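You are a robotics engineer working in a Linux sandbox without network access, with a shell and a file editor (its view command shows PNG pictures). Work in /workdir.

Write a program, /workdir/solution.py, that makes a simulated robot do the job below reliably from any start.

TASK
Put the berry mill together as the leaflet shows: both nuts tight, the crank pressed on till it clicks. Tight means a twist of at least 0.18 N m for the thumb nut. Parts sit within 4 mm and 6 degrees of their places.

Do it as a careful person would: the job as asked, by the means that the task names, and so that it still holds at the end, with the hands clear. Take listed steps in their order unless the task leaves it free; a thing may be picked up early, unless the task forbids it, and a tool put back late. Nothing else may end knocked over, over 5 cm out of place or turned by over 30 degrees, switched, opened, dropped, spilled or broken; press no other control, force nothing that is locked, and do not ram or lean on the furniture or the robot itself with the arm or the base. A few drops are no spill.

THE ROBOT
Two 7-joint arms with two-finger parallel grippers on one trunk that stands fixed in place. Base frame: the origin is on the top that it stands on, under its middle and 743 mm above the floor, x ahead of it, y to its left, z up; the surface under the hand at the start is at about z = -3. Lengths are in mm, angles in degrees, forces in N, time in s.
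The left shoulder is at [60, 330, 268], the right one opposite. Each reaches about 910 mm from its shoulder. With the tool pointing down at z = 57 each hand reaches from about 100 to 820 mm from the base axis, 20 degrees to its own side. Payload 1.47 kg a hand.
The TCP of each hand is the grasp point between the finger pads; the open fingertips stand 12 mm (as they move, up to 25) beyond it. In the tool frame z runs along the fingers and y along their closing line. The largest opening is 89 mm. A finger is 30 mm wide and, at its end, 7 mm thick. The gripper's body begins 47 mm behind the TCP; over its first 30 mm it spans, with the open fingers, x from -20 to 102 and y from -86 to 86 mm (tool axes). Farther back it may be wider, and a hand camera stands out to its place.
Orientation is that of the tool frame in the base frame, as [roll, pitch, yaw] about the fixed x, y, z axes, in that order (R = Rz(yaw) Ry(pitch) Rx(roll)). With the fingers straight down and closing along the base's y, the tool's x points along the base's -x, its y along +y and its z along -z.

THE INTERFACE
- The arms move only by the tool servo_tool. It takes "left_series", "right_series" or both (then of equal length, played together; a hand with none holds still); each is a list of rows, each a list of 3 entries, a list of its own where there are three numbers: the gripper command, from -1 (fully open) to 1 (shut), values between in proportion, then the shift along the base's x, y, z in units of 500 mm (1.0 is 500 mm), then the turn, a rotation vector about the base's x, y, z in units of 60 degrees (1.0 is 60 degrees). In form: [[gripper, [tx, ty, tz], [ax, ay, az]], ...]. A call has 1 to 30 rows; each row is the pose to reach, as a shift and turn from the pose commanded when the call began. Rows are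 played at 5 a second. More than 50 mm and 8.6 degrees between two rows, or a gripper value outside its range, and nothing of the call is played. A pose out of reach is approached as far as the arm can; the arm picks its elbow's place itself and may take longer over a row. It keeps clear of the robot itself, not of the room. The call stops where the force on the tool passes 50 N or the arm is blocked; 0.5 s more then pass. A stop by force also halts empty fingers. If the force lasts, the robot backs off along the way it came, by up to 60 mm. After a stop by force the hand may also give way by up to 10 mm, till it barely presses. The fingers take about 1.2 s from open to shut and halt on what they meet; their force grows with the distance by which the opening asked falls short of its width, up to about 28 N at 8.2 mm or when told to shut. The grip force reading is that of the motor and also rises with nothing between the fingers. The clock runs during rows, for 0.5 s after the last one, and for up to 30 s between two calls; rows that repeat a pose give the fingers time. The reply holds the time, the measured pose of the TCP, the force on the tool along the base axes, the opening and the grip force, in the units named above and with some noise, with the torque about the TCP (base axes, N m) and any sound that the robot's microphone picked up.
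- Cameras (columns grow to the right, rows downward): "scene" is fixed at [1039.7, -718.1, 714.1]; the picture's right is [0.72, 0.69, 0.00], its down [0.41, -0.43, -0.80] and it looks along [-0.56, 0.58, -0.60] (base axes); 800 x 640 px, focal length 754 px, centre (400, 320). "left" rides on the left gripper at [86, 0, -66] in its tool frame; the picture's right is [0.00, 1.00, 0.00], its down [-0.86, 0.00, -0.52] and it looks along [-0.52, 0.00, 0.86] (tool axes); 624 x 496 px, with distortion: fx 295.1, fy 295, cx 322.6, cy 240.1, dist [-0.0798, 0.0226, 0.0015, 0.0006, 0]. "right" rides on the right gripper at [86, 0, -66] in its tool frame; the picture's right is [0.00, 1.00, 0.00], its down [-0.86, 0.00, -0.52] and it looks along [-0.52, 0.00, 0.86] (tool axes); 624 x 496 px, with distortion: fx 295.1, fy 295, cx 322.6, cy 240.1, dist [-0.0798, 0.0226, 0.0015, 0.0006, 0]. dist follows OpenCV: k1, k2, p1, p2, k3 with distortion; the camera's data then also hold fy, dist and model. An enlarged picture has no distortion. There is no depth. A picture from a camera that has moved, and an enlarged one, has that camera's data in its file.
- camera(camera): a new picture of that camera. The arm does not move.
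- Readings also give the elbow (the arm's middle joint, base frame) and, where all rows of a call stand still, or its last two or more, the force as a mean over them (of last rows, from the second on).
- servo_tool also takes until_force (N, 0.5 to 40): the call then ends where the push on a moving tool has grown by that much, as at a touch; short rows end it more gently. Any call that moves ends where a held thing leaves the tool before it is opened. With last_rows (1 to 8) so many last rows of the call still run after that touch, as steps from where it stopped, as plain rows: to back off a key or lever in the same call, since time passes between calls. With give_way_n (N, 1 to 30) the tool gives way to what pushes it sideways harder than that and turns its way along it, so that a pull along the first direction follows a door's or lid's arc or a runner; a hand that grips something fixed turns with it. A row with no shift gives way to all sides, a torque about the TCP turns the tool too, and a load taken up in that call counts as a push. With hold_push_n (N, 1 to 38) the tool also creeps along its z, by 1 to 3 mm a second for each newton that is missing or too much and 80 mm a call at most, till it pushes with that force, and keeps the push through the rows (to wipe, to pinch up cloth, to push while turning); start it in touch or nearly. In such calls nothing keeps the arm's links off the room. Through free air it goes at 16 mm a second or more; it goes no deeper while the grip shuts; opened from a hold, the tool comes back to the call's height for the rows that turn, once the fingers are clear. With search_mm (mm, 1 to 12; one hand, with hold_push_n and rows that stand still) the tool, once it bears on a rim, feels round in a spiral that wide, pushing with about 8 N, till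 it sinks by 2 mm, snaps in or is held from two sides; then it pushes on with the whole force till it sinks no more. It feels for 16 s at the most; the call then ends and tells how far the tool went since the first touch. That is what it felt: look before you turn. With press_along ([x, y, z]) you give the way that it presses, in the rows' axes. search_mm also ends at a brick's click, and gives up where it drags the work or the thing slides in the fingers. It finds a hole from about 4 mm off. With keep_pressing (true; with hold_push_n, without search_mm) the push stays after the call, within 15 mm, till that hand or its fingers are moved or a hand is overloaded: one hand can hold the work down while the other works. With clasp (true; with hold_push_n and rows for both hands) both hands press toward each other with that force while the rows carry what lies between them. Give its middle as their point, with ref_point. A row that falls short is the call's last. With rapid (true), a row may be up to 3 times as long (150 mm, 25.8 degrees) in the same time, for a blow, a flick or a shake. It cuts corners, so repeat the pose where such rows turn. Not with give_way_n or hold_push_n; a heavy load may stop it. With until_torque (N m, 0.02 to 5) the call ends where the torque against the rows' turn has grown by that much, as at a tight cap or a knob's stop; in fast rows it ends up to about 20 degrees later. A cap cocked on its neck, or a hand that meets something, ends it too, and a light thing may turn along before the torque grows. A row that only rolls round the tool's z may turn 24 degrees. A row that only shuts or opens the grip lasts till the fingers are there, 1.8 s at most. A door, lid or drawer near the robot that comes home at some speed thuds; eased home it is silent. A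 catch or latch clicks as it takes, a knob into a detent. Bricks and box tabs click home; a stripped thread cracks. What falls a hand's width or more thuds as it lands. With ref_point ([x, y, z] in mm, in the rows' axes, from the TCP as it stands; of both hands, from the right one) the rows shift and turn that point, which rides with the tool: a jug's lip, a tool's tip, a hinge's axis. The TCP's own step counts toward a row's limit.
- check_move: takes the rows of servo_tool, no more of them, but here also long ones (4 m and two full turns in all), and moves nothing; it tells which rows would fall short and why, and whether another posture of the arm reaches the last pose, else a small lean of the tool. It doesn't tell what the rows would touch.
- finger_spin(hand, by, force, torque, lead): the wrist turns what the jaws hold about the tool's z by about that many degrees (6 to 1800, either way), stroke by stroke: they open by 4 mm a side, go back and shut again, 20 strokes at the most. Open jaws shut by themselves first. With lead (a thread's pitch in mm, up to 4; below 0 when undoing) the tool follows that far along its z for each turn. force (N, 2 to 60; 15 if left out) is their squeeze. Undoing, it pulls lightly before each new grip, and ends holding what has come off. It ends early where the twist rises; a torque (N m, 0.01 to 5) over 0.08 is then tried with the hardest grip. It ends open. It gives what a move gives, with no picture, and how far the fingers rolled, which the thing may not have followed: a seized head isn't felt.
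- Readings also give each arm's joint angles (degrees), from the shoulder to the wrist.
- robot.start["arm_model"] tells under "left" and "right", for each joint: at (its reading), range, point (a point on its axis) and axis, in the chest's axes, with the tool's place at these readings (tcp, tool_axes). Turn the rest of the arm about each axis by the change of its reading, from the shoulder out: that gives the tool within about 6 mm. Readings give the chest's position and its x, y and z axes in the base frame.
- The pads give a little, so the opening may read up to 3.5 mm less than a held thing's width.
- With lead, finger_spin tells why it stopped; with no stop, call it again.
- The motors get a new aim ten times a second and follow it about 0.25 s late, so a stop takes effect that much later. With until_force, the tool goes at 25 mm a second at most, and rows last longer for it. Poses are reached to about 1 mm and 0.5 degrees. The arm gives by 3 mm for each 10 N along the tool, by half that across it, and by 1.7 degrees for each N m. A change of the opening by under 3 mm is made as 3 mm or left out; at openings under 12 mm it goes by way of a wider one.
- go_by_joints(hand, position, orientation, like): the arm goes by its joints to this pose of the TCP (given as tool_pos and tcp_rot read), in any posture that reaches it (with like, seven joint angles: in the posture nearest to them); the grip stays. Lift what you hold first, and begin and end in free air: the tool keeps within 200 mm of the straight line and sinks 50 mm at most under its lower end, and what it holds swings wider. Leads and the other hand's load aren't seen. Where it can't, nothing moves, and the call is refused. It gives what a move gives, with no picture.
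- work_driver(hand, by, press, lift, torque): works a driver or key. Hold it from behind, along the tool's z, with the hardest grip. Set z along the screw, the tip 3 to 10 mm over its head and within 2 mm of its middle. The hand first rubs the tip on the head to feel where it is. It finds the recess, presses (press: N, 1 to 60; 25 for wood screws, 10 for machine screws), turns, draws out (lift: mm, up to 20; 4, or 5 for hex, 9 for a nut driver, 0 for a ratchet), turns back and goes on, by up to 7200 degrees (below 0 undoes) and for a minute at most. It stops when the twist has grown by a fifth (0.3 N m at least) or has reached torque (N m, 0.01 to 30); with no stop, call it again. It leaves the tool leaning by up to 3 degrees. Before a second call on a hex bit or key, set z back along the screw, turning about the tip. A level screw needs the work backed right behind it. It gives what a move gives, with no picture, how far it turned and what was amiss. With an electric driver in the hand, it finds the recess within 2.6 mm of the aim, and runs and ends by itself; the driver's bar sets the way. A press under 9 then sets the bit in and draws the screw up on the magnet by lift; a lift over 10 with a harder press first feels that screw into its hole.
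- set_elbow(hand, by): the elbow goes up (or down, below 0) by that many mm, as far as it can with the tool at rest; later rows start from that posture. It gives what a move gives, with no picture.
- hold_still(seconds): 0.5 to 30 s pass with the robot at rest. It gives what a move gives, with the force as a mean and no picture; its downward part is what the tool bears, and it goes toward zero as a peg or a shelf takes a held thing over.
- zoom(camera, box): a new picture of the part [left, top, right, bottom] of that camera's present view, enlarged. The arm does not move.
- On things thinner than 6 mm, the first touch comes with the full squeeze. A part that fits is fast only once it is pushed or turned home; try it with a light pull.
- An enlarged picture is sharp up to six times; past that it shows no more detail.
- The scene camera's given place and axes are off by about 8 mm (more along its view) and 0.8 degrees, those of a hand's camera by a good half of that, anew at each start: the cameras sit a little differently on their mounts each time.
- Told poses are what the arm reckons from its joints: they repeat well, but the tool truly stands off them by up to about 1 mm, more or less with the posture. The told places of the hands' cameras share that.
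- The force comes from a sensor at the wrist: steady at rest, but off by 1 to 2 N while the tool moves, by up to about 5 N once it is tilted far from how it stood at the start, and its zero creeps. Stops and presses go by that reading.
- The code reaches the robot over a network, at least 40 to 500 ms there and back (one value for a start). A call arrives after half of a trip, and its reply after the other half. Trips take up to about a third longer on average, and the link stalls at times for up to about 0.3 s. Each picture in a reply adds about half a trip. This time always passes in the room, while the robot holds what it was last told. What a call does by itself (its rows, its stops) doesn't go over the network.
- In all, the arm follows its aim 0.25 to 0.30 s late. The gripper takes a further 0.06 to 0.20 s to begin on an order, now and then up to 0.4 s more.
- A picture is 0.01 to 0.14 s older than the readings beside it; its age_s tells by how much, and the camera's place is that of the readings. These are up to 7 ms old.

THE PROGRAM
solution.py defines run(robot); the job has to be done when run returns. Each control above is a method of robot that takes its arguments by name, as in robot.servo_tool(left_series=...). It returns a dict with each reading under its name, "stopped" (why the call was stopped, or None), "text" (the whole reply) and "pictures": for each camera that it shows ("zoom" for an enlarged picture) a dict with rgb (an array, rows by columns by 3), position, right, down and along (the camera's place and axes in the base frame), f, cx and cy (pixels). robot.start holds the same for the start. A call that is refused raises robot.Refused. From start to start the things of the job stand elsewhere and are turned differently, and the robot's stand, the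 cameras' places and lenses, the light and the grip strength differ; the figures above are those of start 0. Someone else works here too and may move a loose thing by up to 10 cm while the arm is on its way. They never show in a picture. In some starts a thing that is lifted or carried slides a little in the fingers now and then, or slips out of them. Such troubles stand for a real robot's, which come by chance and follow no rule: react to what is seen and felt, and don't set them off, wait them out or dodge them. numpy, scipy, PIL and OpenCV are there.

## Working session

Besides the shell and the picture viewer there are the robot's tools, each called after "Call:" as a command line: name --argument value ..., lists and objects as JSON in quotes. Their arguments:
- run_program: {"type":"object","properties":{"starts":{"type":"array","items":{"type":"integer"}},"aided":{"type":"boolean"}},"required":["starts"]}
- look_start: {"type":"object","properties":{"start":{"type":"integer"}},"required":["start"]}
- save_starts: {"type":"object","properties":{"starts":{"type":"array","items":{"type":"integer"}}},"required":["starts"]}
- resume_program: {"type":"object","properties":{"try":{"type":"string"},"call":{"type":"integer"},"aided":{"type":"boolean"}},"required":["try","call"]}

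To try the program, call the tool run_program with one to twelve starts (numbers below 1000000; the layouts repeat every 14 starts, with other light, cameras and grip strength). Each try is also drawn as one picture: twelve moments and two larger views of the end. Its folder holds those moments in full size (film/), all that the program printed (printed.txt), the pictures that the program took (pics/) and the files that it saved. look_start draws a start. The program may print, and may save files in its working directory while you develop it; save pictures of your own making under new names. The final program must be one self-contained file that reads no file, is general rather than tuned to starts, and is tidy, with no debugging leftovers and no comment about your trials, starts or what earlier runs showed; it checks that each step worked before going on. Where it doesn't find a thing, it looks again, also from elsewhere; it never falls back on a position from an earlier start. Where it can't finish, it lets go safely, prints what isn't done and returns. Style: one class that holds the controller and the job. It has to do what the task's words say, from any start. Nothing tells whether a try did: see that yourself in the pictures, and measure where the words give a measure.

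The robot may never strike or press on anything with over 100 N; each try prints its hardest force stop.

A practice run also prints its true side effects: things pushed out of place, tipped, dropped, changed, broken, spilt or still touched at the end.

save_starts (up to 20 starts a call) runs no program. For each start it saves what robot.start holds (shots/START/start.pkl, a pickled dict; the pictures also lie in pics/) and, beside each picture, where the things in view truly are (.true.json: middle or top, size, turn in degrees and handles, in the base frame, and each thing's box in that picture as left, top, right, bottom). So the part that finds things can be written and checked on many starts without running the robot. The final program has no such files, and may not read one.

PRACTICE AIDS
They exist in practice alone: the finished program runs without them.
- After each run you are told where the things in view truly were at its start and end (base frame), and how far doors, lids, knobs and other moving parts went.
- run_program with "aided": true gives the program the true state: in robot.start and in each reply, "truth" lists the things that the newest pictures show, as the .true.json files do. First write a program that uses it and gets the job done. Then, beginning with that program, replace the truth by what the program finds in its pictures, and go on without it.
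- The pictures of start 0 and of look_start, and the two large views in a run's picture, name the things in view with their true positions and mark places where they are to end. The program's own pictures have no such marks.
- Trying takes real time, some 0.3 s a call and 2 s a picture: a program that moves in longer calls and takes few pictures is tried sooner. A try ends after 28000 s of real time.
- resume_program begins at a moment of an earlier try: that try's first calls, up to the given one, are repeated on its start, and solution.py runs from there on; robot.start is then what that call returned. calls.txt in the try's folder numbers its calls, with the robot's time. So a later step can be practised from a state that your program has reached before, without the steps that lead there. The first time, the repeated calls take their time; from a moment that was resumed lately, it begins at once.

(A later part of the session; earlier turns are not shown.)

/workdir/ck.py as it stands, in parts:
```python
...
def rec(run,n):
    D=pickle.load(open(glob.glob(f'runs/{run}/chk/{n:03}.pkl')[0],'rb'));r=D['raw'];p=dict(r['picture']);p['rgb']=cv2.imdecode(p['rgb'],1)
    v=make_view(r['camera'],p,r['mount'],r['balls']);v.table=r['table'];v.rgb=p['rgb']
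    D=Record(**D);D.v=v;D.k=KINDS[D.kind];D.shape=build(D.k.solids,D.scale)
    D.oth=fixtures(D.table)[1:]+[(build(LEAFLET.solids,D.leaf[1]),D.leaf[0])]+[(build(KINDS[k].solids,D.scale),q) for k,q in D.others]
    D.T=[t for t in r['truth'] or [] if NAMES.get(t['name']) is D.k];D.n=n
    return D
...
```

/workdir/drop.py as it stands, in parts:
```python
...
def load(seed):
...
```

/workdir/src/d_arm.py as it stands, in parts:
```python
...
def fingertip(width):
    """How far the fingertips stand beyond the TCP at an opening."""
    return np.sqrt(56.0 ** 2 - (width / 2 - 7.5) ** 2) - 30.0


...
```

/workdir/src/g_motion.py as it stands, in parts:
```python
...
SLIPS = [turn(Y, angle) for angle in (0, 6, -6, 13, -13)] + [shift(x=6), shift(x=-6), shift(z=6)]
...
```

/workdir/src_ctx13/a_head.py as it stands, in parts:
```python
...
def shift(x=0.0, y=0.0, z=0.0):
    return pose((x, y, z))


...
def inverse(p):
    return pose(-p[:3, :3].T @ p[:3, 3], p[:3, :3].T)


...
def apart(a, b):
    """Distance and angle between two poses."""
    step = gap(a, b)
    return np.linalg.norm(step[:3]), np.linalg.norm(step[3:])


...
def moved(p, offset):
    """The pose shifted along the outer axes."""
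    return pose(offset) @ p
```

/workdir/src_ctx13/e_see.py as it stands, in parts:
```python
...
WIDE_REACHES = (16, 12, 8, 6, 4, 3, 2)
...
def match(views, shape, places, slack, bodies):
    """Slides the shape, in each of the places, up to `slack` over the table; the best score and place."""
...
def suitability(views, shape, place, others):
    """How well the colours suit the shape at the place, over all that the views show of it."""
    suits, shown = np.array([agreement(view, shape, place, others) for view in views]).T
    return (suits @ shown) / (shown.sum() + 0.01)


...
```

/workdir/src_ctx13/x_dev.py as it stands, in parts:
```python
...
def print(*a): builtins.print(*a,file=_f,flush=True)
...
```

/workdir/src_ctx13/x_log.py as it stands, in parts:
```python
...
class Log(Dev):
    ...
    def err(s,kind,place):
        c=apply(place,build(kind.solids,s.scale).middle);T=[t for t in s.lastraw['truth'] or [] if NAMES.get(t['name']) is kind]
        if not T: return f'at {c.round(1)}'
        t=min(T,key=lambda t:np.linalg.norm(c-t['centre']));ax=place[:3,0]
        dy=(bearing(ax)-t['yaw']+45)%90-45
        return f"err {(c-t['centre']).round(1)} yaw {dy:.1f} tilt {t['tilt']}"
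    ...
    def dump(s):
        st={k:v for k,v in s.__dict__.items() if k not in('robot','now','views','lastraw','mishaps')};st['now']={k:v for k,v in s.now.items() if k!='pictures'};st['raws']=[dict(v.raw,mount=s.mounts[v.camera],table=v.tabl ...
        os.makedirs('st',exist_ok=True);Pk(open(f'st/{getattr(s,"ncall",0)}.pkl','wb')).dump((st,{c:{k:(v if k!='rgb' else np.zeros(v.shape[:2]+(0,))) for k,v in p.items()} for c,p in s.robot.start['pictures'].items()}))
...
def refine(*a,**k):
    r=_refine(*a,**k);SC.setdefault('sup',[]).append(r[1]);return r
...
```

```bash
cd /workdir && export OMP_NUM_THREADS=1; grep "check_hold #4[0-9]" runs/058_start3114/dev.txt | cut -c1-200; python ck.py 058_start3114 45 47b 47 49; grep -n "^def suitability" -A12 src/e_see.py; grep -h "^check_hold.* ok " runs/05*/dev.txt | python -c "
import sys,re,numpy as np,collections
E=collections.defaultdict(list)
for l in sys.stdin:
    m=re.match(r'check_hold #\d+ ([a-z ]+) ok .*err \[([^\]]*)\]',l)
    if m: E[m[1]].append(np.linalg.norm(np.array(m[2].split(),float)))
for k,v in E.items(): v=np.array(v);print(k,len(v),np.percentile(v,[50,90,99]).round(1),(v>4).sum())
"
```

```text
check_hold #43 long roller ok moved 1.5 1.2 sup [0.46, 0.62, 0.51, 0.54, 0.44, 0.47] agr [0.85 1.  ] err [-0.5  1.   1.1] yaw -0.5 tilt 90
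check_hold #45 long roller ok moved 2.4 1.1 sup [0.48, 0.54, 0.53, 0.63, 0.5, 0.51] agr [0.84 1.  ] err [-0.4  1.3 -0.2] yaw -12.0 tilt 89
check_hold #47 long roller ok moved 7.5 0.6 sup [0.58, 0.78, 0.51, 0.68, 0.63, 0.46] agr [0.73 1.  ] err [ 5.3 -2.3  1.8] yaw -7.9 tilt 89
check_hold #49 long roller ok moved 1.5 1.1 sup [0.5, 0.65, 0.69, 0.74, 0.55, 0.53] agr [0.71 1.  ] err [ 4.1 -2.2  1.6] yaw -13.0 tilt 88
360:def suitability(views, shape, place, others):
361-    """How well the colours suit the shape at the place, over all that the views show of it."""
362-    suits, shown = np.array([agreement(view, shape, place, others) for view in views]).T
363-    return (suits @ shown) / (shown.sum() + 0.01)
364-
365-
366-def settle(views, shape, place, others, spread=6.0, level=True):
367-    """Fits a thing to the views that show it best: how well it suits, and its place.
368-    A level thing keeps its height and its tilt."""
369-    middle = apply(place, shape.middle)
370-    worth = np.array([agreement(view, shape, place, others)[1] * view.f / np.linalg.norm(middle - view.place[:3, 3])
371-                      * (1.0 if view.camera in HANDS else 0.2) for view in views])
372-    views = [views[i] for i in np.argsort(-worth)[:4] if worth[i] > 0.3 * worth.max()]
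pan 183 [1.8 3.2 4. ] 2
short roller 120 [1.7 2.6 3.2] 0
long roller 122 [2.  3.2 5.3] 5
cap 236 [1.2 2.1 3.1] 0
nut 226 [1.2 2.  3.2] 0
hopper 113 [1.3 2.5 3.9] 1
crank 128 [1.7 3.1 3.6] 1
```

View /workdir/v/a.png

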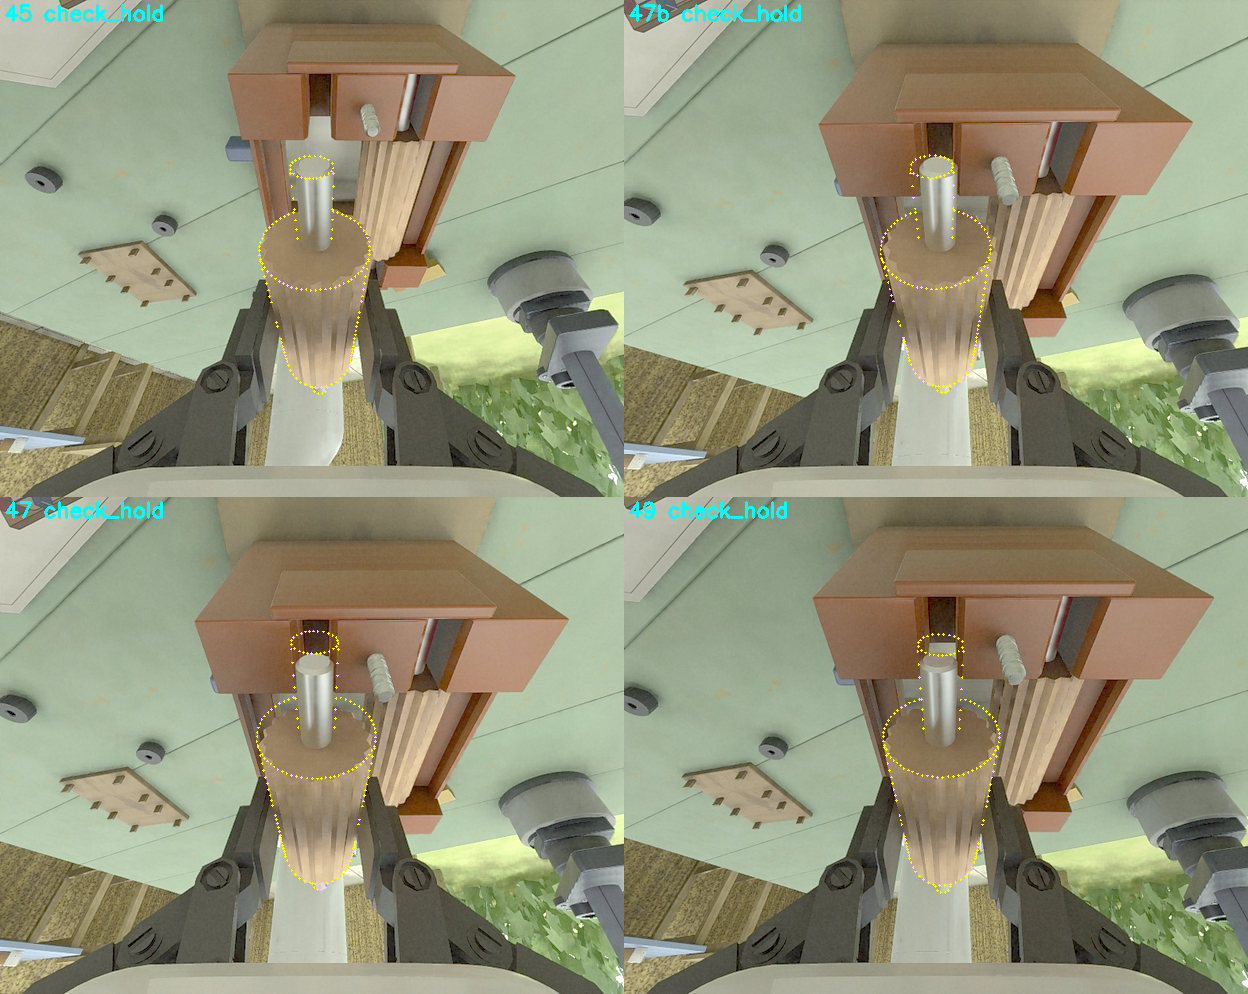

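```bash
cd /workdir && export OMP_NUM_THREADS=1 OPENBLAS_NUM_THREADS=1; sed -n '/def look/,/def keep/p' src/x_log.py | cut -c1-330 | head -6; cat > t107.py <<'E'
exec(open('ck.py').read().split("if __name")[0])
print=builtins.print
import re
part=int(sys.argv[1]);out=[];i=0
for f in sorted(glob.glob('runs/05[01568]*/dev.txt')+glob.glob('runs/04[678]*/dev.txt')):
    for l in open(f):
        k=re.match(r'check_hold #(\d+) ([a-z ]+) ok moved ([0-9.]+) ([0-9.]+).*err \[',l)
        if not k: continue
        i+=1
        if i%2!=part or (float(k[3])+float(k[4])<4 and (i//2)%3): continue
        D=rec(f[5:-8],int(k[1]));r=D.raw
        if not D.T: continue
        tool=r['tool'][D.hand] if isinstance(r.get('tool'),dict) else r['tool'];w=r['width'][D.hand] if isinstance(r.get('width'),dict) else r['width']
        pads=tool@shift(z=fingertip(w)-8)
        starts=[pads@s@inverse(pads)@D.before for s in SLIPS]+[moved(D.before,sag*(tool[2,1]*tool[:3,1]-Z)) for sag in (12,18)]
        fits=[refine([D.v],D.shape,s,(3,.6,3,.7,4,.7),D.oth,WIDE_REACHES[1:],pads) for s in starts]
        out.append((f[5:-8],k[1],k[2],np.array([(s,suitability([D.v],D.shape,p,D.oth),sum(apart(p,D.before)),np.linalg.norm(err(D,p))) for p,s in fits])))
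pickle.dump(out,open(f't107_{part}.pkl','wb'))
E
python - <<'E'
import pickle
D=pickle.load(open('/workdir/runs/058_start3114/chk/047.pkl','rb'));print(D.keys(),D['raw'].keys())
E
```

```text
    def look(s,camera,*a):
        v=MillBuilder.look(s,camera,*a);p=dict(s.now['pictures']['zoom']);p['rgb']=cv2.imencode('.png',p['rgb'])[1]
        s.lastraw=dict(camera=camera,picture=p,mount=s.mounts[camera],balls=np.vstack([s.figure(h,loaded=False) for h in HANDS]),table=v.table,truth=s.now.get('truth'),tool={h:s.tool(h) for h in HANDS},width={h:s.width(h) for h in HANDS},call=s.ncall)
        v.raw=s.lastraw;return v
    def err(s,kind,place):
        c=apply(place,build(kind.solids,s.scale).middle);T=[t for t in s.lastraw['truth'] or [] if NAMES.get(t['name']) is kind]
dict_keys(['tag', 'raw', 'kind', 'before', 'after', 'scale', 'table', 'leaf', 'others', 'hand']) dict_keys(['camera', 'picture', 'mount', 'balls', 'table', 'truth', 'tool', 'width', 'call'])
```

```bash
cd /workdir && ls src && wc -l src/*.py solution.py && cat fin.sh mk.sh && cat t107.py && diff -rq src src_ctx13
```

```text
_x.py
a_head.py
b_solid.py
c_parts.py
d_arm.py
e1.py
e_see.py
f_look.py
g_motion.py
h_handle.py
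i_job.py
x0.py
x1.py
x10.py
x11.py
x12.py
x2.py
x3.py
x4.py
x5.py
x6.py
x7.py
x8.py
x9.py
x_chaos.py
x_dev.py
x_end.py
x_exp.py
x_few.py
x_log.py
x_np.py
x_sur.py
xb.py
xk.py
z_run.py
    24 src/_x.py
    86 src/a_head.py
   119 src/b_solid.py
   174 src/c_parts.py
   238 src/d_arm.py
    35 src/e1.py
   429 src/e_see.py
   428 src/f_look.py
   301 src/g_motion.py
   302 src/h_handle.py
   313 src/i_job.py
     1 src/x0.py
    43 src/x1.py
    15 src/x10.py
     3 src/x11.py
     8 src/x12.py
    17 src/x2.py
    32 src/x3.py
    21 src/x4.py
    23 src/x5.py
    28 src/x6.py
    14 src/x7.py
    22 src/x8.py
     5 src/x9.py
    13 src/x_chaos.py
    62 src/x_dev.py
    11 src/x_end.py
    19 src/x_exp.py
     5 src/x_few.py
   125 src/x_log.py
     8 src/x_np.py
     6 src/x_sur.py
    43 src/xb.py
    47 src/xk.py
     4 src/z_run.py
  2577 solution.py
  5601 total
#!/bin/bash
cd /workdir/src; cat a_head.py b_solid.py c_parts.py d_arm.py e_see.py g_motion.py f_look.py h_handle.py i_job.py z_run.py > ../solution.py
#!/bin/bash
# mk.sh EXPERIMENT : builds a dev solution.py
cd /workdir/src; cat a_head.py b_solid.py c_parts.py d_arm.py $(ls e_see.py 2>/dev/null) g_motion.py f_look.py h_handle.py $(ls i_job.py 2>/dev/null) x_dev.py "$@" > ../solution.py
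exec(open('ck.py').read().split("if __name")[0])
print=builtins.print
import re
part=int(sys.argv[1]);out=[];i=0
for f in sorted(glob.glob('runs/05[01568]*/dev.txt')+glob.glob('runs/04[678]*/dev.txt')):
    for l in open(f):
        k=re.match(r'check_hold #(\d+) ([a-z ]+) ok moved ([0-9.]+) ([0-9.]+).*err \[',l)
        if not k: continue
        i+=1
        if i%2!=part or (float(k[3])+float(k[4])<4 and (i//2)%3): continue
        D=rec(f[5:-8],int(k[1]));r=D.raw
        if not D.T: continue
        tool=r['tool'][D.hand] if isinstance(r.get('tool'),dict) else r['tool'];w=r['width'][D.hand] if isinstance(r.get('width'),dict) else r['width']
        pads=tool@shift(z=fingertip(w)-8)
        starts=[pads@s@inverse(pads)@D.before for s in SLIPS]+[moved(D.before,sag*(tool[2,1]*tool[:3,1]-Z)) for sag in (12,18)]
        fits=[refine([D.v],D.shape,s,(3,.6,3,.7,4,.7),D.oth,WIDE_REACHES[1:],pads) for s in starts]
        out.append((f[5:-8],k[1],k[2],np.array([(s,suitability([D.v],D.shape,p,D.oth),sum(apart(p,D.before)),np.linalg.norm(err(D,p))) for p,s in fits])))
pickle.dump(out,open(f't107_{part}.pkl','wb'))
Files src/c_parts.py and src_ctx13/c_parts.py differ
Files src/d_arm.py and src_ctx13/d_arm.py differ
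Files src/g_motion.py and src_ctx13/g_motion.py differ
Files src/h_handle.py and src_ctx13/h_handle.py differ
```

```bash
cd /workdir && export OMP_NUM_THREADS=1 OPENBLAS_NUM_THREADS=1 && ./mk.sh x_log.py && (timeout 560 python t107.py 0 > t107_0.log 2>&1 & timeout 560 python t107.py 1 > t107_1.log 2>&1; wait); tail -3 t107_*.log; ls -la t107*
```

```text
-rw-r--r-- 1 agent agent   1124 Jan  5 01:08 t107.py
-rw-r--r-- 1 agent agent      0 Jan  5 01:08 t107_0.log
-rw-r--r-- 1 agent agent 109929 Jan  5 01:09 t107_0.pkl
-rw-r--r-- 1 agent agent      0 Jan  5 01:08 t107_1.log
-rw-r--r-- 1 agent agent 111059 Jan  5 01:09 t107_1.pkltail: option used in invalid context -- 3
```

```bash
cd /workdir && cat src/a_head.py src/b_solid.py src/c_parts.py
```

```text
"""Puts the berry mill together in the leaflet's order: pan, rollers, caps, nuts, hopper, crank.

The things are found by fitting models of them to the hand cameras' pictures. Grips and postures are chosen so that
the arms keep clear of the room. Each part is led into its seat by sight and touch, and is checked there.

Lengths are in mm, angles in degrees, forces in N. A pose is a 4x4 matrix.
"""
import contextlib
import itertools
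from types import SimpleNamespace

import cv2
import numpy as np
from scipy import ndimage, optimize
from scipy.sparse import csgraph
from scipy.spatial.transform import Rotation

HANDS = ("left", "right")
X, Y, Z = np.eye(3)
Record = type("Record", (SimpleNamespace,), {"__eq__": object.__eq__, "__ne__": object.__ne__,
                                             "__hash__": object.__hash__})  # compared by identity


# ------------------------------------------------------------------ poses

def pose(position=(0, 0, 0), rotation=np.eye(3)):
    result = np.eye(4)
    result[:3, :3], result[:3, 3] = rotation, position
    return result


def shift(x=0.0, y=0.0, z=0.0):
    return pose((x, y, z))


def turn(axis, angle):
    return pose(rotation=Rotation.from_rotvec(np.radians(angle) * np.asarray(axis, float)).as_matrix())


def nudge(step):
    """The pose given by a shift and a rotation vector, six numbers."""
    return pose(step[:3], Rotation.from_rotvec(step[3:], degrees=True).as_matrix())


def inverse(p):
    return pose(-p[:3, :3].T @ p[:3, 3], p[:3, :3].T)


def apply(p, points):
    return np.asarray(points, float) @ p[:3, :3].T + p[:3, 3]


def unit(v):
    return v / np.maximum(np.linalg.norm(v, axis=-1, keepdims=True), 1e-9)


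def bearing(v):
    return float(np.degrees(np.arctan2(v[1], v[0])))


def wrap(angle):
    return (angle + 180) % 360 - 180


def gap(a, b):
    """Shift and rotation vector, in the outer axes, that lead from pose a to pose b."""
    spin = Rotation.from_matrix(b[:3, :3] @ a[:3, :3].T).as_rotvec(degrees=True)
    return np.r_[b[:3, 3] - a[:3, 3], spin]


def apart(a, b):
    """Distance and angle between two poses."""
    step = gap(a, b)
    return np.linalg.norm(step[:3]), np.linalg.norm(step[3:])


def blend(a, b, share):
    step = gap(a, b) * share
    return pose(a[:3, 3] + step[:3], nudge(step)[:3, :3] @ a[:3, :3])


def moved(p, offset):
    """The pose shifted along the outer axes."""
    return pose(offset) @ p


# ----------------------------------------------------------------- solids

TABLE, RED, WOOD, BRASS, BLACK, WHITE, BLUE, STEEL, BROWN, HOLE, ROBOT = range(11)


def prism(outline, axis, low, high, stuff, smooth=False):
    """A convex outline (in the two axes that follow `axis`) drawn out from low to high."""
    outline = np.asarray(outline, float)
    ends = [np.c_[np.full(len(outline), level), outline] for level in (low, high)]
    return Record(corners=np.roll(np.vstack(ends), axis, axis=1), stuff=stuff, smooth=smooth)


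def box(x, y, z, stuff):
    return prism([(x[0], y[0]), (x[1], y[0]), (x[1], y[1]), (x[0], y[1])], 2, z[0], z[1], stuff)


def circle(radius, centre=(0, 0), sides=20):
    angle = np.arange(sides) * 2 * np.pi / sides
    return np.c_[np.cos(angle), np.sin(angle)] * radius * (1 + 3.3 / sides ** 2) + centre


def rod(axis, centre, radius, low, high, stuff, sides=20):
    return prism(circle(radius, centre, sides), axis, low, high, stuff, smooth=True)


def build(solids, scale=1.0):
    """Gathers convex solids into the arrays that ray casting and edge finding need."""
    corners, normals, levels, first, stuff, edges, faces, smooth = ([] for _ in range(8))
    for solid in solids:
        points = solid.corners * scale
        count, base, face = len(points) // 2, len(corners), len(normals)
        first.append(face)
        spans = [(i, (i + 1) % count, i + count) for i in range(count)]
        spans += [(o, o + count // 3, o + 2 * count // 3) for o in (0, count)]
        for a, b, c in spans:
            normal = unit(np.cross(points[b] - points[a], points[c] - points[a]))
            normal *= np.sign(normal @ (points[a] - points.mean(0)))
            normals.append(normal)
            levels.append(normal @ points[a])
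            stuff.append(solid.stuff)
        for i in range(count):
            a, b = base + i, base + (i + 1) % count
            edges += [(a, b), (a + count, b + count), (a, a + count)]
            faces += [(face + i, face + count), (face + i, face + count + 1),
                      (face + i, face + (i - 1) % count)]
            smooth += [False, False, solid.smooth]
        corners.extend(points)
    corners = np.array(corners)
    lows, highs = (np.array([end(solid.corners, 0) for solid in solids]) * scale for end in (np.min, np.max))
    middle = (corners.min(0) + corners.max(0)) / 2
    return Record(corners=corners, normals=np.array(normals), levels=np.array(levels),
                  first=np.array(first), stuff=np.array(stuff), edges=np.array(edges),
                  faces=np.array(faces), smooth=np.array(smooth), lows=lows, highs=highs, middle=middle,
                  radius=np.linalg.norm(corners - middle, axis=1).max())


def cast(bodies, origin, rays):
    """First hit of each ray on the (shape, pose) bodies: ray lengths, normals, stuffs, body numbers."""
    depth, normal = np.full(len(rays), 1e6), np.zeros((len(rays), 3))
    stuff, owner = np.full(len(rays), TABLE), np.full(len(rays), -1)
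    for number, (shape, place) in enumerate(bodies):
        start, ways = apply(inverse(place), origin), rays @ place[:3, :3]
        aside = np.linalg.norm(np.cross(unit(ways), shape.middle - start), axis=1)
        near = np.flatnonzero(aside < shape.radius)
        if not len(near):
            continue
        slope = (ways[near] @ shape.normals.T).astype(np.float32)
        slope[slope == 0] = 1e-12
        reach = (shape.levels - shape.normals @ start).astype(np.float32) / slope
        entering = np.where(slope < 0, reach, np.float32(-1e6))
        enter = np.maximum.reduceat(entering, shape.first, axis=1)
        leave = np.minimum.reduceat(np.where(slope > 0, reach, np.float32(1e6)), shape.first, axis=1)
        enter = np.where((enter < leave) & (enter > 0), enter, np.float32(1e6)).min(1)
        closer = enter < depth[near]
        face = (entering[closer] == enter[closer, None]).argmax(1)
        near = near[closer]
        depth[near], stuff[near], owner[near] = enter[closer], shape.stuff[face], number
        normal[near] = shape.normals[face] @ place[:3, :3].T
    return depth, normal, stuff, owner


def box_distance(points, low, high):
    return np.linalg.norm(np.maximum(np.maximum(low - points, points - high), 0), axis=-1)


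def body_gaps(centres, radii, bodies, enough=40.0):
    """Least gap, up to `enough`, between each of n sets of balls and the (shape, pose) bodies."""
    points, radii = centres.reshape(-1, 3), np.tile(radii, len(centres))
    gaps = np.full(len(points), enough)
    for shape, place in bodies:
        local = (points - place[:3, 3]) @ place[:3, :3]
        near = np.flatnonzero(box_distance(local, shape.lows.min(0), shape.highs.max(0)) - radii < gaps)
        for some in np.array_split(near, len(near) // 4000 + 1) if len(near) else ():
            planes = np.maximum.reduceat(local[some] @ shape.normals.T - shape.levels, shape.first, axis=1)
            boxes = box_distance(local[some, None], shape.lows, shape.highs)
            distance = np.where(planes < 0, planes, np.maximum(planes, boxes)).min(1)
            gaps[some] = np.minimum(gaps[some], distance - radii[some])
    return gaps.reshape(centres.shape[:2]).min(1)


def ball_gaps(centres, radii, others, other_radii):
    """Least gap between each of n sets of balls and other balls (one set, or one for each)."""
    squares = ((centres ** 2).sum(-1)[..., None] - 2 * centres @ others.swapaxes(-1, -2)
               + (others ** 2).sum(-1)[..., None, :])
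    return (np.sqrt(np.maximum(squares, 0)) - radii[:, None] - other_radii).min((1, 2))


def bottom(shape, place):
    return apply(place, shape.corners)[:, 2].min()


def skin(shape, spacing=22.0):
    """Points along the edges of a shape, about `spacing` apart."""
    ends = shape.corners[shape.edges]
    points = np.vstack([np.linspace(a, b, int(np.linalg.norm(a - b) / spacing) + 2) for a, b in ends])
    points = points[np.argsort(-np.linalg.norm(points - shape.middle, axis=1))]
    return points[np.unique(np.round(points / spacing * 1.5), axis=0, return_index=True)[1]]


# ------------------------------------------------------------------ parts
# Sizes are those of a mill with a 200 mm base; the common scale is measured at run time.
# The frame's x runs along the shafts toward the crank, and the pan enters from its -y.

USUAL_SCALE = 0.96
POST_HEIGHT = 121.4
FRAME_MARKS = [box((-40, 40), (62, 68.5), (12.5, 27.8), BROWN), box((-80, -76), (13.7, 33.8), (85.5, 121), RED)]
CRANK_ARM = [rod(0, (0, 0), 10.8, 0.3, 27, RED), box((17.3, 27), (-5.4, 5.4), (-70.3, -9), RED)]


def frame_solids():
    solids = []
    for side in (-1, 1):
        wall = (48 * side, 76 * side)
        solids += [box(wall, (-58, 58), (12.5, 93.6), RED), rod(2, (62 * side, 0), 3, POST_HEIGHT, 141.5, STEEL, 12)]
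        solids += [box(wall, span, (93.6, POST_HEIGHT), RED) for span in ((-58, -27.5), (-13.9, 13.9), (27.5, 58))]
        solids += [box((76 * side, 80 * side), (-13.7 * side, 33.8 * side), (85.5, 121), RED),
                   box((-48, 48), (43 * side, 58 * side), (82.4, 99), RED),
                   box((-48, 48), (55 * side, 58 * side), (99, 109.2), RED)]
    return solids + [box((-100, 100), (-75, 75), (0, 12.5), BROWN)] + FRAME_MARKS


def rounded(half_x, half_y, radius):
    angle = np.radians([90 * quarter + step for quarter in range(4) for step in (0, 45, 90)])
    signs = np.repeat([(1, 1), (-1, 1), (-1, -1), (1, -1)], 3, axis=0)
    return signs * (half_x - radius, half_y - radius) + radius * np.c_[np.cos(angle), np.sin(angle)]


def pan_solids():
    outer, inner = rounded(45, 65, 7), rounded(42.5, 62.5, 4.5)
    walls = [prism([outer[i], outer[i - 1], inner[i - 1], inner[i]], 2, 0, 35, WHITE, True)
             for i in range(len(outer))]
    return walls + [prism(inner, 2, 0, 2.5, WHITE, True), box((-6.5, 6.5), (-91, -65), (16, 33), BLUE)]


def roller_solids(shaft_end, centre=(0, 0)):
    return [rod(0, centre, 18.2, -45.1, 45.1, WOOD), rod(0, centre, 5.5, -74, shaft_end, STEEL, 12)]


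def cap_solids():
    legs = [box((-12.4, 12.4), (16.1 * side, 25.9 * side), (0, 14.8), BRASS) for side in (-1, 1)]
    return legs + [box((-13.85, 13.85), (-35.65, 35.65), (14.8, 26.5), BRASS),
                   rod(2, (0, 0), 3.6, 14.78, 26.52, BLACK, 12)]


def nut_solids():
    return [rod(2, (0, 0), 12.25, 3, 15, BLACK), rod(2, (0, 0), 9, 0, 3, BLACK),
            rod(2, (0, 0), 4.1, -0.02, 15.02, HOLE, 12)]


def hopper_solids():
    solids = []
    for s in (-1, 1):
        solids += [prism([(-51.3, 24.9), (51.3, 24.9), (86, 89.5), (-86, 89.5)], 0, 38 * s, 46 * s, WOOD),
                   prism([(44.4 * s, 24.9), (51.3 * s, 24.9), (86 * s, 89.5), (77.6 * s, 89.5)], 0, -38, 38, WOOD),
                   box((-46, 46), (44.4 * s, 52.8 * s), (0, 24.9), WOOD)]
    return solids


def crank_solids():
    return CRANK_ARM + [rod(0, (0, -63.4), 10.8, 27.3, 85.3, WOOD)]


def cradle_solids():
    return [box((-50, 50), (-65, 65), (0, 7.8), BROWN)]


def leaflet_solids():
    return [prism([(-96, 0), (-92, 0), (49, 265), (45, 265)], 0, -210, 210, WHITE),
            box((-210, 210), (-92, 96), (0, 2), WHITE)]


def grips(centres, closing, approach, width, depths, tilts, cost=0.0, low=False):
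    """Ways to hold a part: the fingertips pass each centre by a depth, tilted about the closing line.
    A low part is held by the pads' lower corners, which keeps tilted fingers off the table."""
    closing, approach = unit(np.array(closing, float)), unit(np.array(approach, float))
    found = []
    for centre, depth, tilt, side in itertools.product(centres, depths, tilts, (1, -1)):
        along = turn(closing, tilt)[:3, :3] @ approach
        tips = np.array(centre) + depth * along - 12 * low * (approach - (approach @ along) * along)
        found.append(Record(rotation=np.c_[np.cross(side * closing, along), side * closing, along], width=width,
                            tips=tips, cost=cost + (depths[0] - depth) / 8))
    return found


def kind(name, solids, grips=(), pinches=(), faces=((-Z, 0),), twins=(0,), seats=(), way=(), feel=4.0,
         short=3.0, search=0.0, after=(), play=(3.3, 3.3, 0.7, 0.3, 0.3, 4.5), blur=3.0, marks=()):
    """A kind of thing.

    grips, pinches: ways to hold it for fitting, and further ways that serve to move it or turn it over.
    faces: the sides that it can lie on, each with the number of flips that it needs before fitting.
    twins: turns about its z that leave it the same.
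    seats, way: its places in the frame, and the offsets by which it comes there.
    feel, short: how far past the way's end the hand feels for the seat, and how far short of it that may be met.
    search: the push with which the hand gropes for the seat.
    after: moves in the tool's frame that the hand must be able to make there.
    play, blur: how far it may be, and how far it may merely look, off its seat, along and about the seat's axes.
    marks: the solids that tell it from itself turned about.
    """
    return Record(name=name, solids=solids, grips=list(grips), pinches=list(grips) + list(pinches), faces=faces,
                  twins=twins, seats=list(seats), way=list(way), feel=feel, short=short, search=search,
                  after=list(after), play=np.array(play), blur=blur, marks=marks)


def roller(name, shaft_end, slot, drop, **more):
    return kind(name, roller_solids(shaft_end), grips([(0, 0, 0)], Y, -Z, 38, (7,), FAN[:5]),
                grips([(0, 0, 0)], Y, -Z, 38, (5,), FAN[5:])
                + grips([(x, 0, 0) for x in (-20, 0, 20)], Y, -Z, 38, (2,), FAN[:5], 1.5)
                + grips([(x, 0, 0) for x in (-36, 36)], Y, -Z, 38, (4,), FAN[:5], 2.5)
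                + grips([(x, 0, 0) for x in (-66, 66)], Y, -Z, 11, (7,), FAN[:3], 3),
                seats=[shift(0, slot, 99.6)], way=[(0, 0, 85), (0, 0, 45), (0, 0, drop)], feel=0.0,
                blur=(8, 4, 8, 180, 4, 4), **more)


FAN = (0, 15, -15, 30, -30, 45, -45)
FAR = (30, -30, 45, -45, 60, -60, 70, -70)
ROUND = range(-180, 180, 15)
LEAN = np.array([0, -34.7, -64.6])
SLOPE = unit(np.array([0, 89.5, -33.2]))
HEEL = unit(np.array([-59.5, 0, -17]))
STROKE = 170.0
FRAME = kind("frame", frame_solids(), grips([(x, 0, POST_HEIGHT) for x in (-64, 64)], X, -Z, 32, (32,), FAN[:5]),
             marks=FRAME_MARKS)
PAN = kind("pan", pan_solids(), grips([(0, -83, 24)], X, -Z, 13, (8, 4), (0, 10, 20, 30, 40, 50, -15, -30)),
           grips([(0, -83, 24)], X, -Z, 13, (6,), ROUND, 0.5) + grips([(0, -83, 24.5)], Z, Y, 17, (6,), ROUND, 0.5)
           + grips([(0, -80, 24)], X, Z, 13, (4,), FAR, 0.5, True)
           + grips([(x, y, 27) for x in (-43.7, 43.7) for y in (0, -35, 35)], X, -Z, 2.5, (10,), FAN, 2)
           + grips([(0, 63.7, 27)], Y, -Z, 2.5, (10,), FAN, 2),
           faces=((-Z, 0), (Y, 1), (Z, 2), (X, 2), (-X, 2)), seats=[shift(0, -4.5, 12.5)],
           way=[(0, -130, 80), (0, -130, 22), (0, -65, 22), (0, -30, 5), (0, 0, 5)], marks=pan_solids()[-1:])
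SHORT_ROLLER = roller("short roller", 74, 21, 15, twins=(0, 180))
LONG_ROLLER = roller("long roller", 104, -21, 21, marks=[rod(0, (0, 0), 5.5, 80, 104, STEEL, 12)])
CAP = kind("cap", cap_solids(),
           grips([(0, 0, 21)], X, -Z, 28, (4, 0), FAN) + grips([(0, 0, 21)], Y, -Z, 72, (4, 0), FAN[:5], 1),
           grips([(0, 0, 19)], X, -Z, 28, (3,), ROUND, 0.5) + grips([(0, 0, 20)], Y, -Z, 72, (4, 0), ROUND, 1)
           + grips([(0, 0, 20)], Y, Z, 72, (1,), FAR, 1, True),
           faces=((-Z, 0), (X, 1), (-X, 1), (Z, 2)), twins=(0, 180),
           seats=[shift(x, 0, 106.6) for x in (-62, 62)], way=[(0, 0, 85), (0, 0, 40), (0, 0, 0)], search=8)
NUT = kind("nut", nut_solids(), grips([(0, 0, 9)], X, -Z, 25.4, (5.5,), (0,)),
           [grip for side in (Z, -Z) for grip in grips([(0, 0, 9)], X, side, 25.4, (1,), FAR, low=True)]
           + grips([(0, 0, 9)], X, -Z, 25.4, (3,), ROUND, 0.5),
           faces=((-Z, 0), (Y, 1), (Z, 2)), twins=range(0, 360, 30),
           seats=[shift(x, 0, 133.1) for x in (-62, 62)], way=[(0, 0, 70), (0, 0, 30), (0, 0, 9)], search=6,
           after=[turn(Z, share * STROKE) for share in (0.3, 0.65, 1, 0.5, 0)], play=(3.3, 3.3, 9, 0.3, 0.3, 30))
HOPPER = kind("hopper", hopper_solids(),
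              grips([(42, 0, 78)], X, -Z, 8, (14,), FAN)
              + grips([(42, y, 78) for y in (-40, 40)], X, -Z, 8, (14,), FAN, 1.5)
              + grips([(0, 76, 78.5)], np.cross(X, LEAN), LEAN, 7, (14,), FAN, 1.5),
              grips([(42, 0, 36)], X, Z, 8, (14,), ROUND, 0.5) + grips([(0, 48.6, 10)], Y, Z, 8.4, (8,), ROUND, 1.5)
              + grips([(0, 79, 84)], np.cross(X, LEAN), LEAN, 7, (8,), FAR, 1.5),
              faces=((-Z, 0), (X, 1), (SLOPE, 1), (Z, 2)), twins=(0, 180),
              seats=[shift(0, 0, 100.3)], way=[(0, 0, 90), (0, 0, 50), (0, 0, 0)], search=5)
CRANK = kind("crank", crank_solids(),
             [grip for side in (Y, -Y) for grip in grips([(48, 0, -63.4)], Z, side, 22, (7, 4), FAN[:5], low=True)],
             [grip for side in (Y, -Y) for grip in grips([(22.1, 0, -36)], X, side, 9.7, (4,), (0, *FAR), 0.5, True)
              + grips([(48, 0, -63.4)], Z, side, 22, (7, 4), FAN[5:], low=True)
              + grips([(62, 0, -63.4)], Z, side, 22, (7, 4), FAR[:6], 1.5, True)
              + grips([(51.3, 0, -63.4)], X, side, 68.7, (4,), (0, *FAR), 1, True)],
             faces=((Y, 0), (-Y, 0), (HEEL, 1)),
             seats=[shift(82, -21, 99.6) @ turn(X, angle) for angle in range(-90, 91, 15)],
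             way=[(60, 0, 60), (45, 0, 0), (28, 0, 0), (0, 0, 0)], short=6.5, search=5,
             play=(13, 0.7, 0.7, 20, 9, 5))
FULL_CRADLE = kind("rollers", roller_solids(104, (-34.3, 26.8)) + roller_solids(74, (38, 26.8)) + cradle_solids(),
                   marks=[rod(0, (-34.3, 26.8), 5.5, 80, 104, STEEL, 12)])
CRADLE = kind("cradle", cradle_solids(), twins=(0, 180))
IN_CRADLE = [(CRADLE, np.eye(4)), (LONG_ROLLER, shift(0, -34.3, 26.8)), (SHORT_ROLLER, shift(0, 38, 26.8))]
LEAFLET = kind("leaflet", leaflet_solids())
STEPS = [(PAN, PAN.seats), (SHORT_ROLLER, SHORT_ROLLER.seats), (LONG_ROLLER, LONG_ROLLER.seats),
         (CAP, CAP.seats[:1]), (CAP, CAP.seats[1:]), (NUT, NUT.seats[:1]), (NUT, NUT.seats[1:]),
         (HOPPER, HOPPER.seats), (CRANK, CRANK.seats)]
WORK_SPACE = [box((-135, 190), (-100, 100), (0, 100), ROBOT), box((-65, 65), (-280, 0), (0, 100), ROBOT)]
PRINTED = {44: (-107, 85), 120: (-154, -51, 51, 154), 196: (-154, -51, 51, 154)}  # its pictures, by height
```

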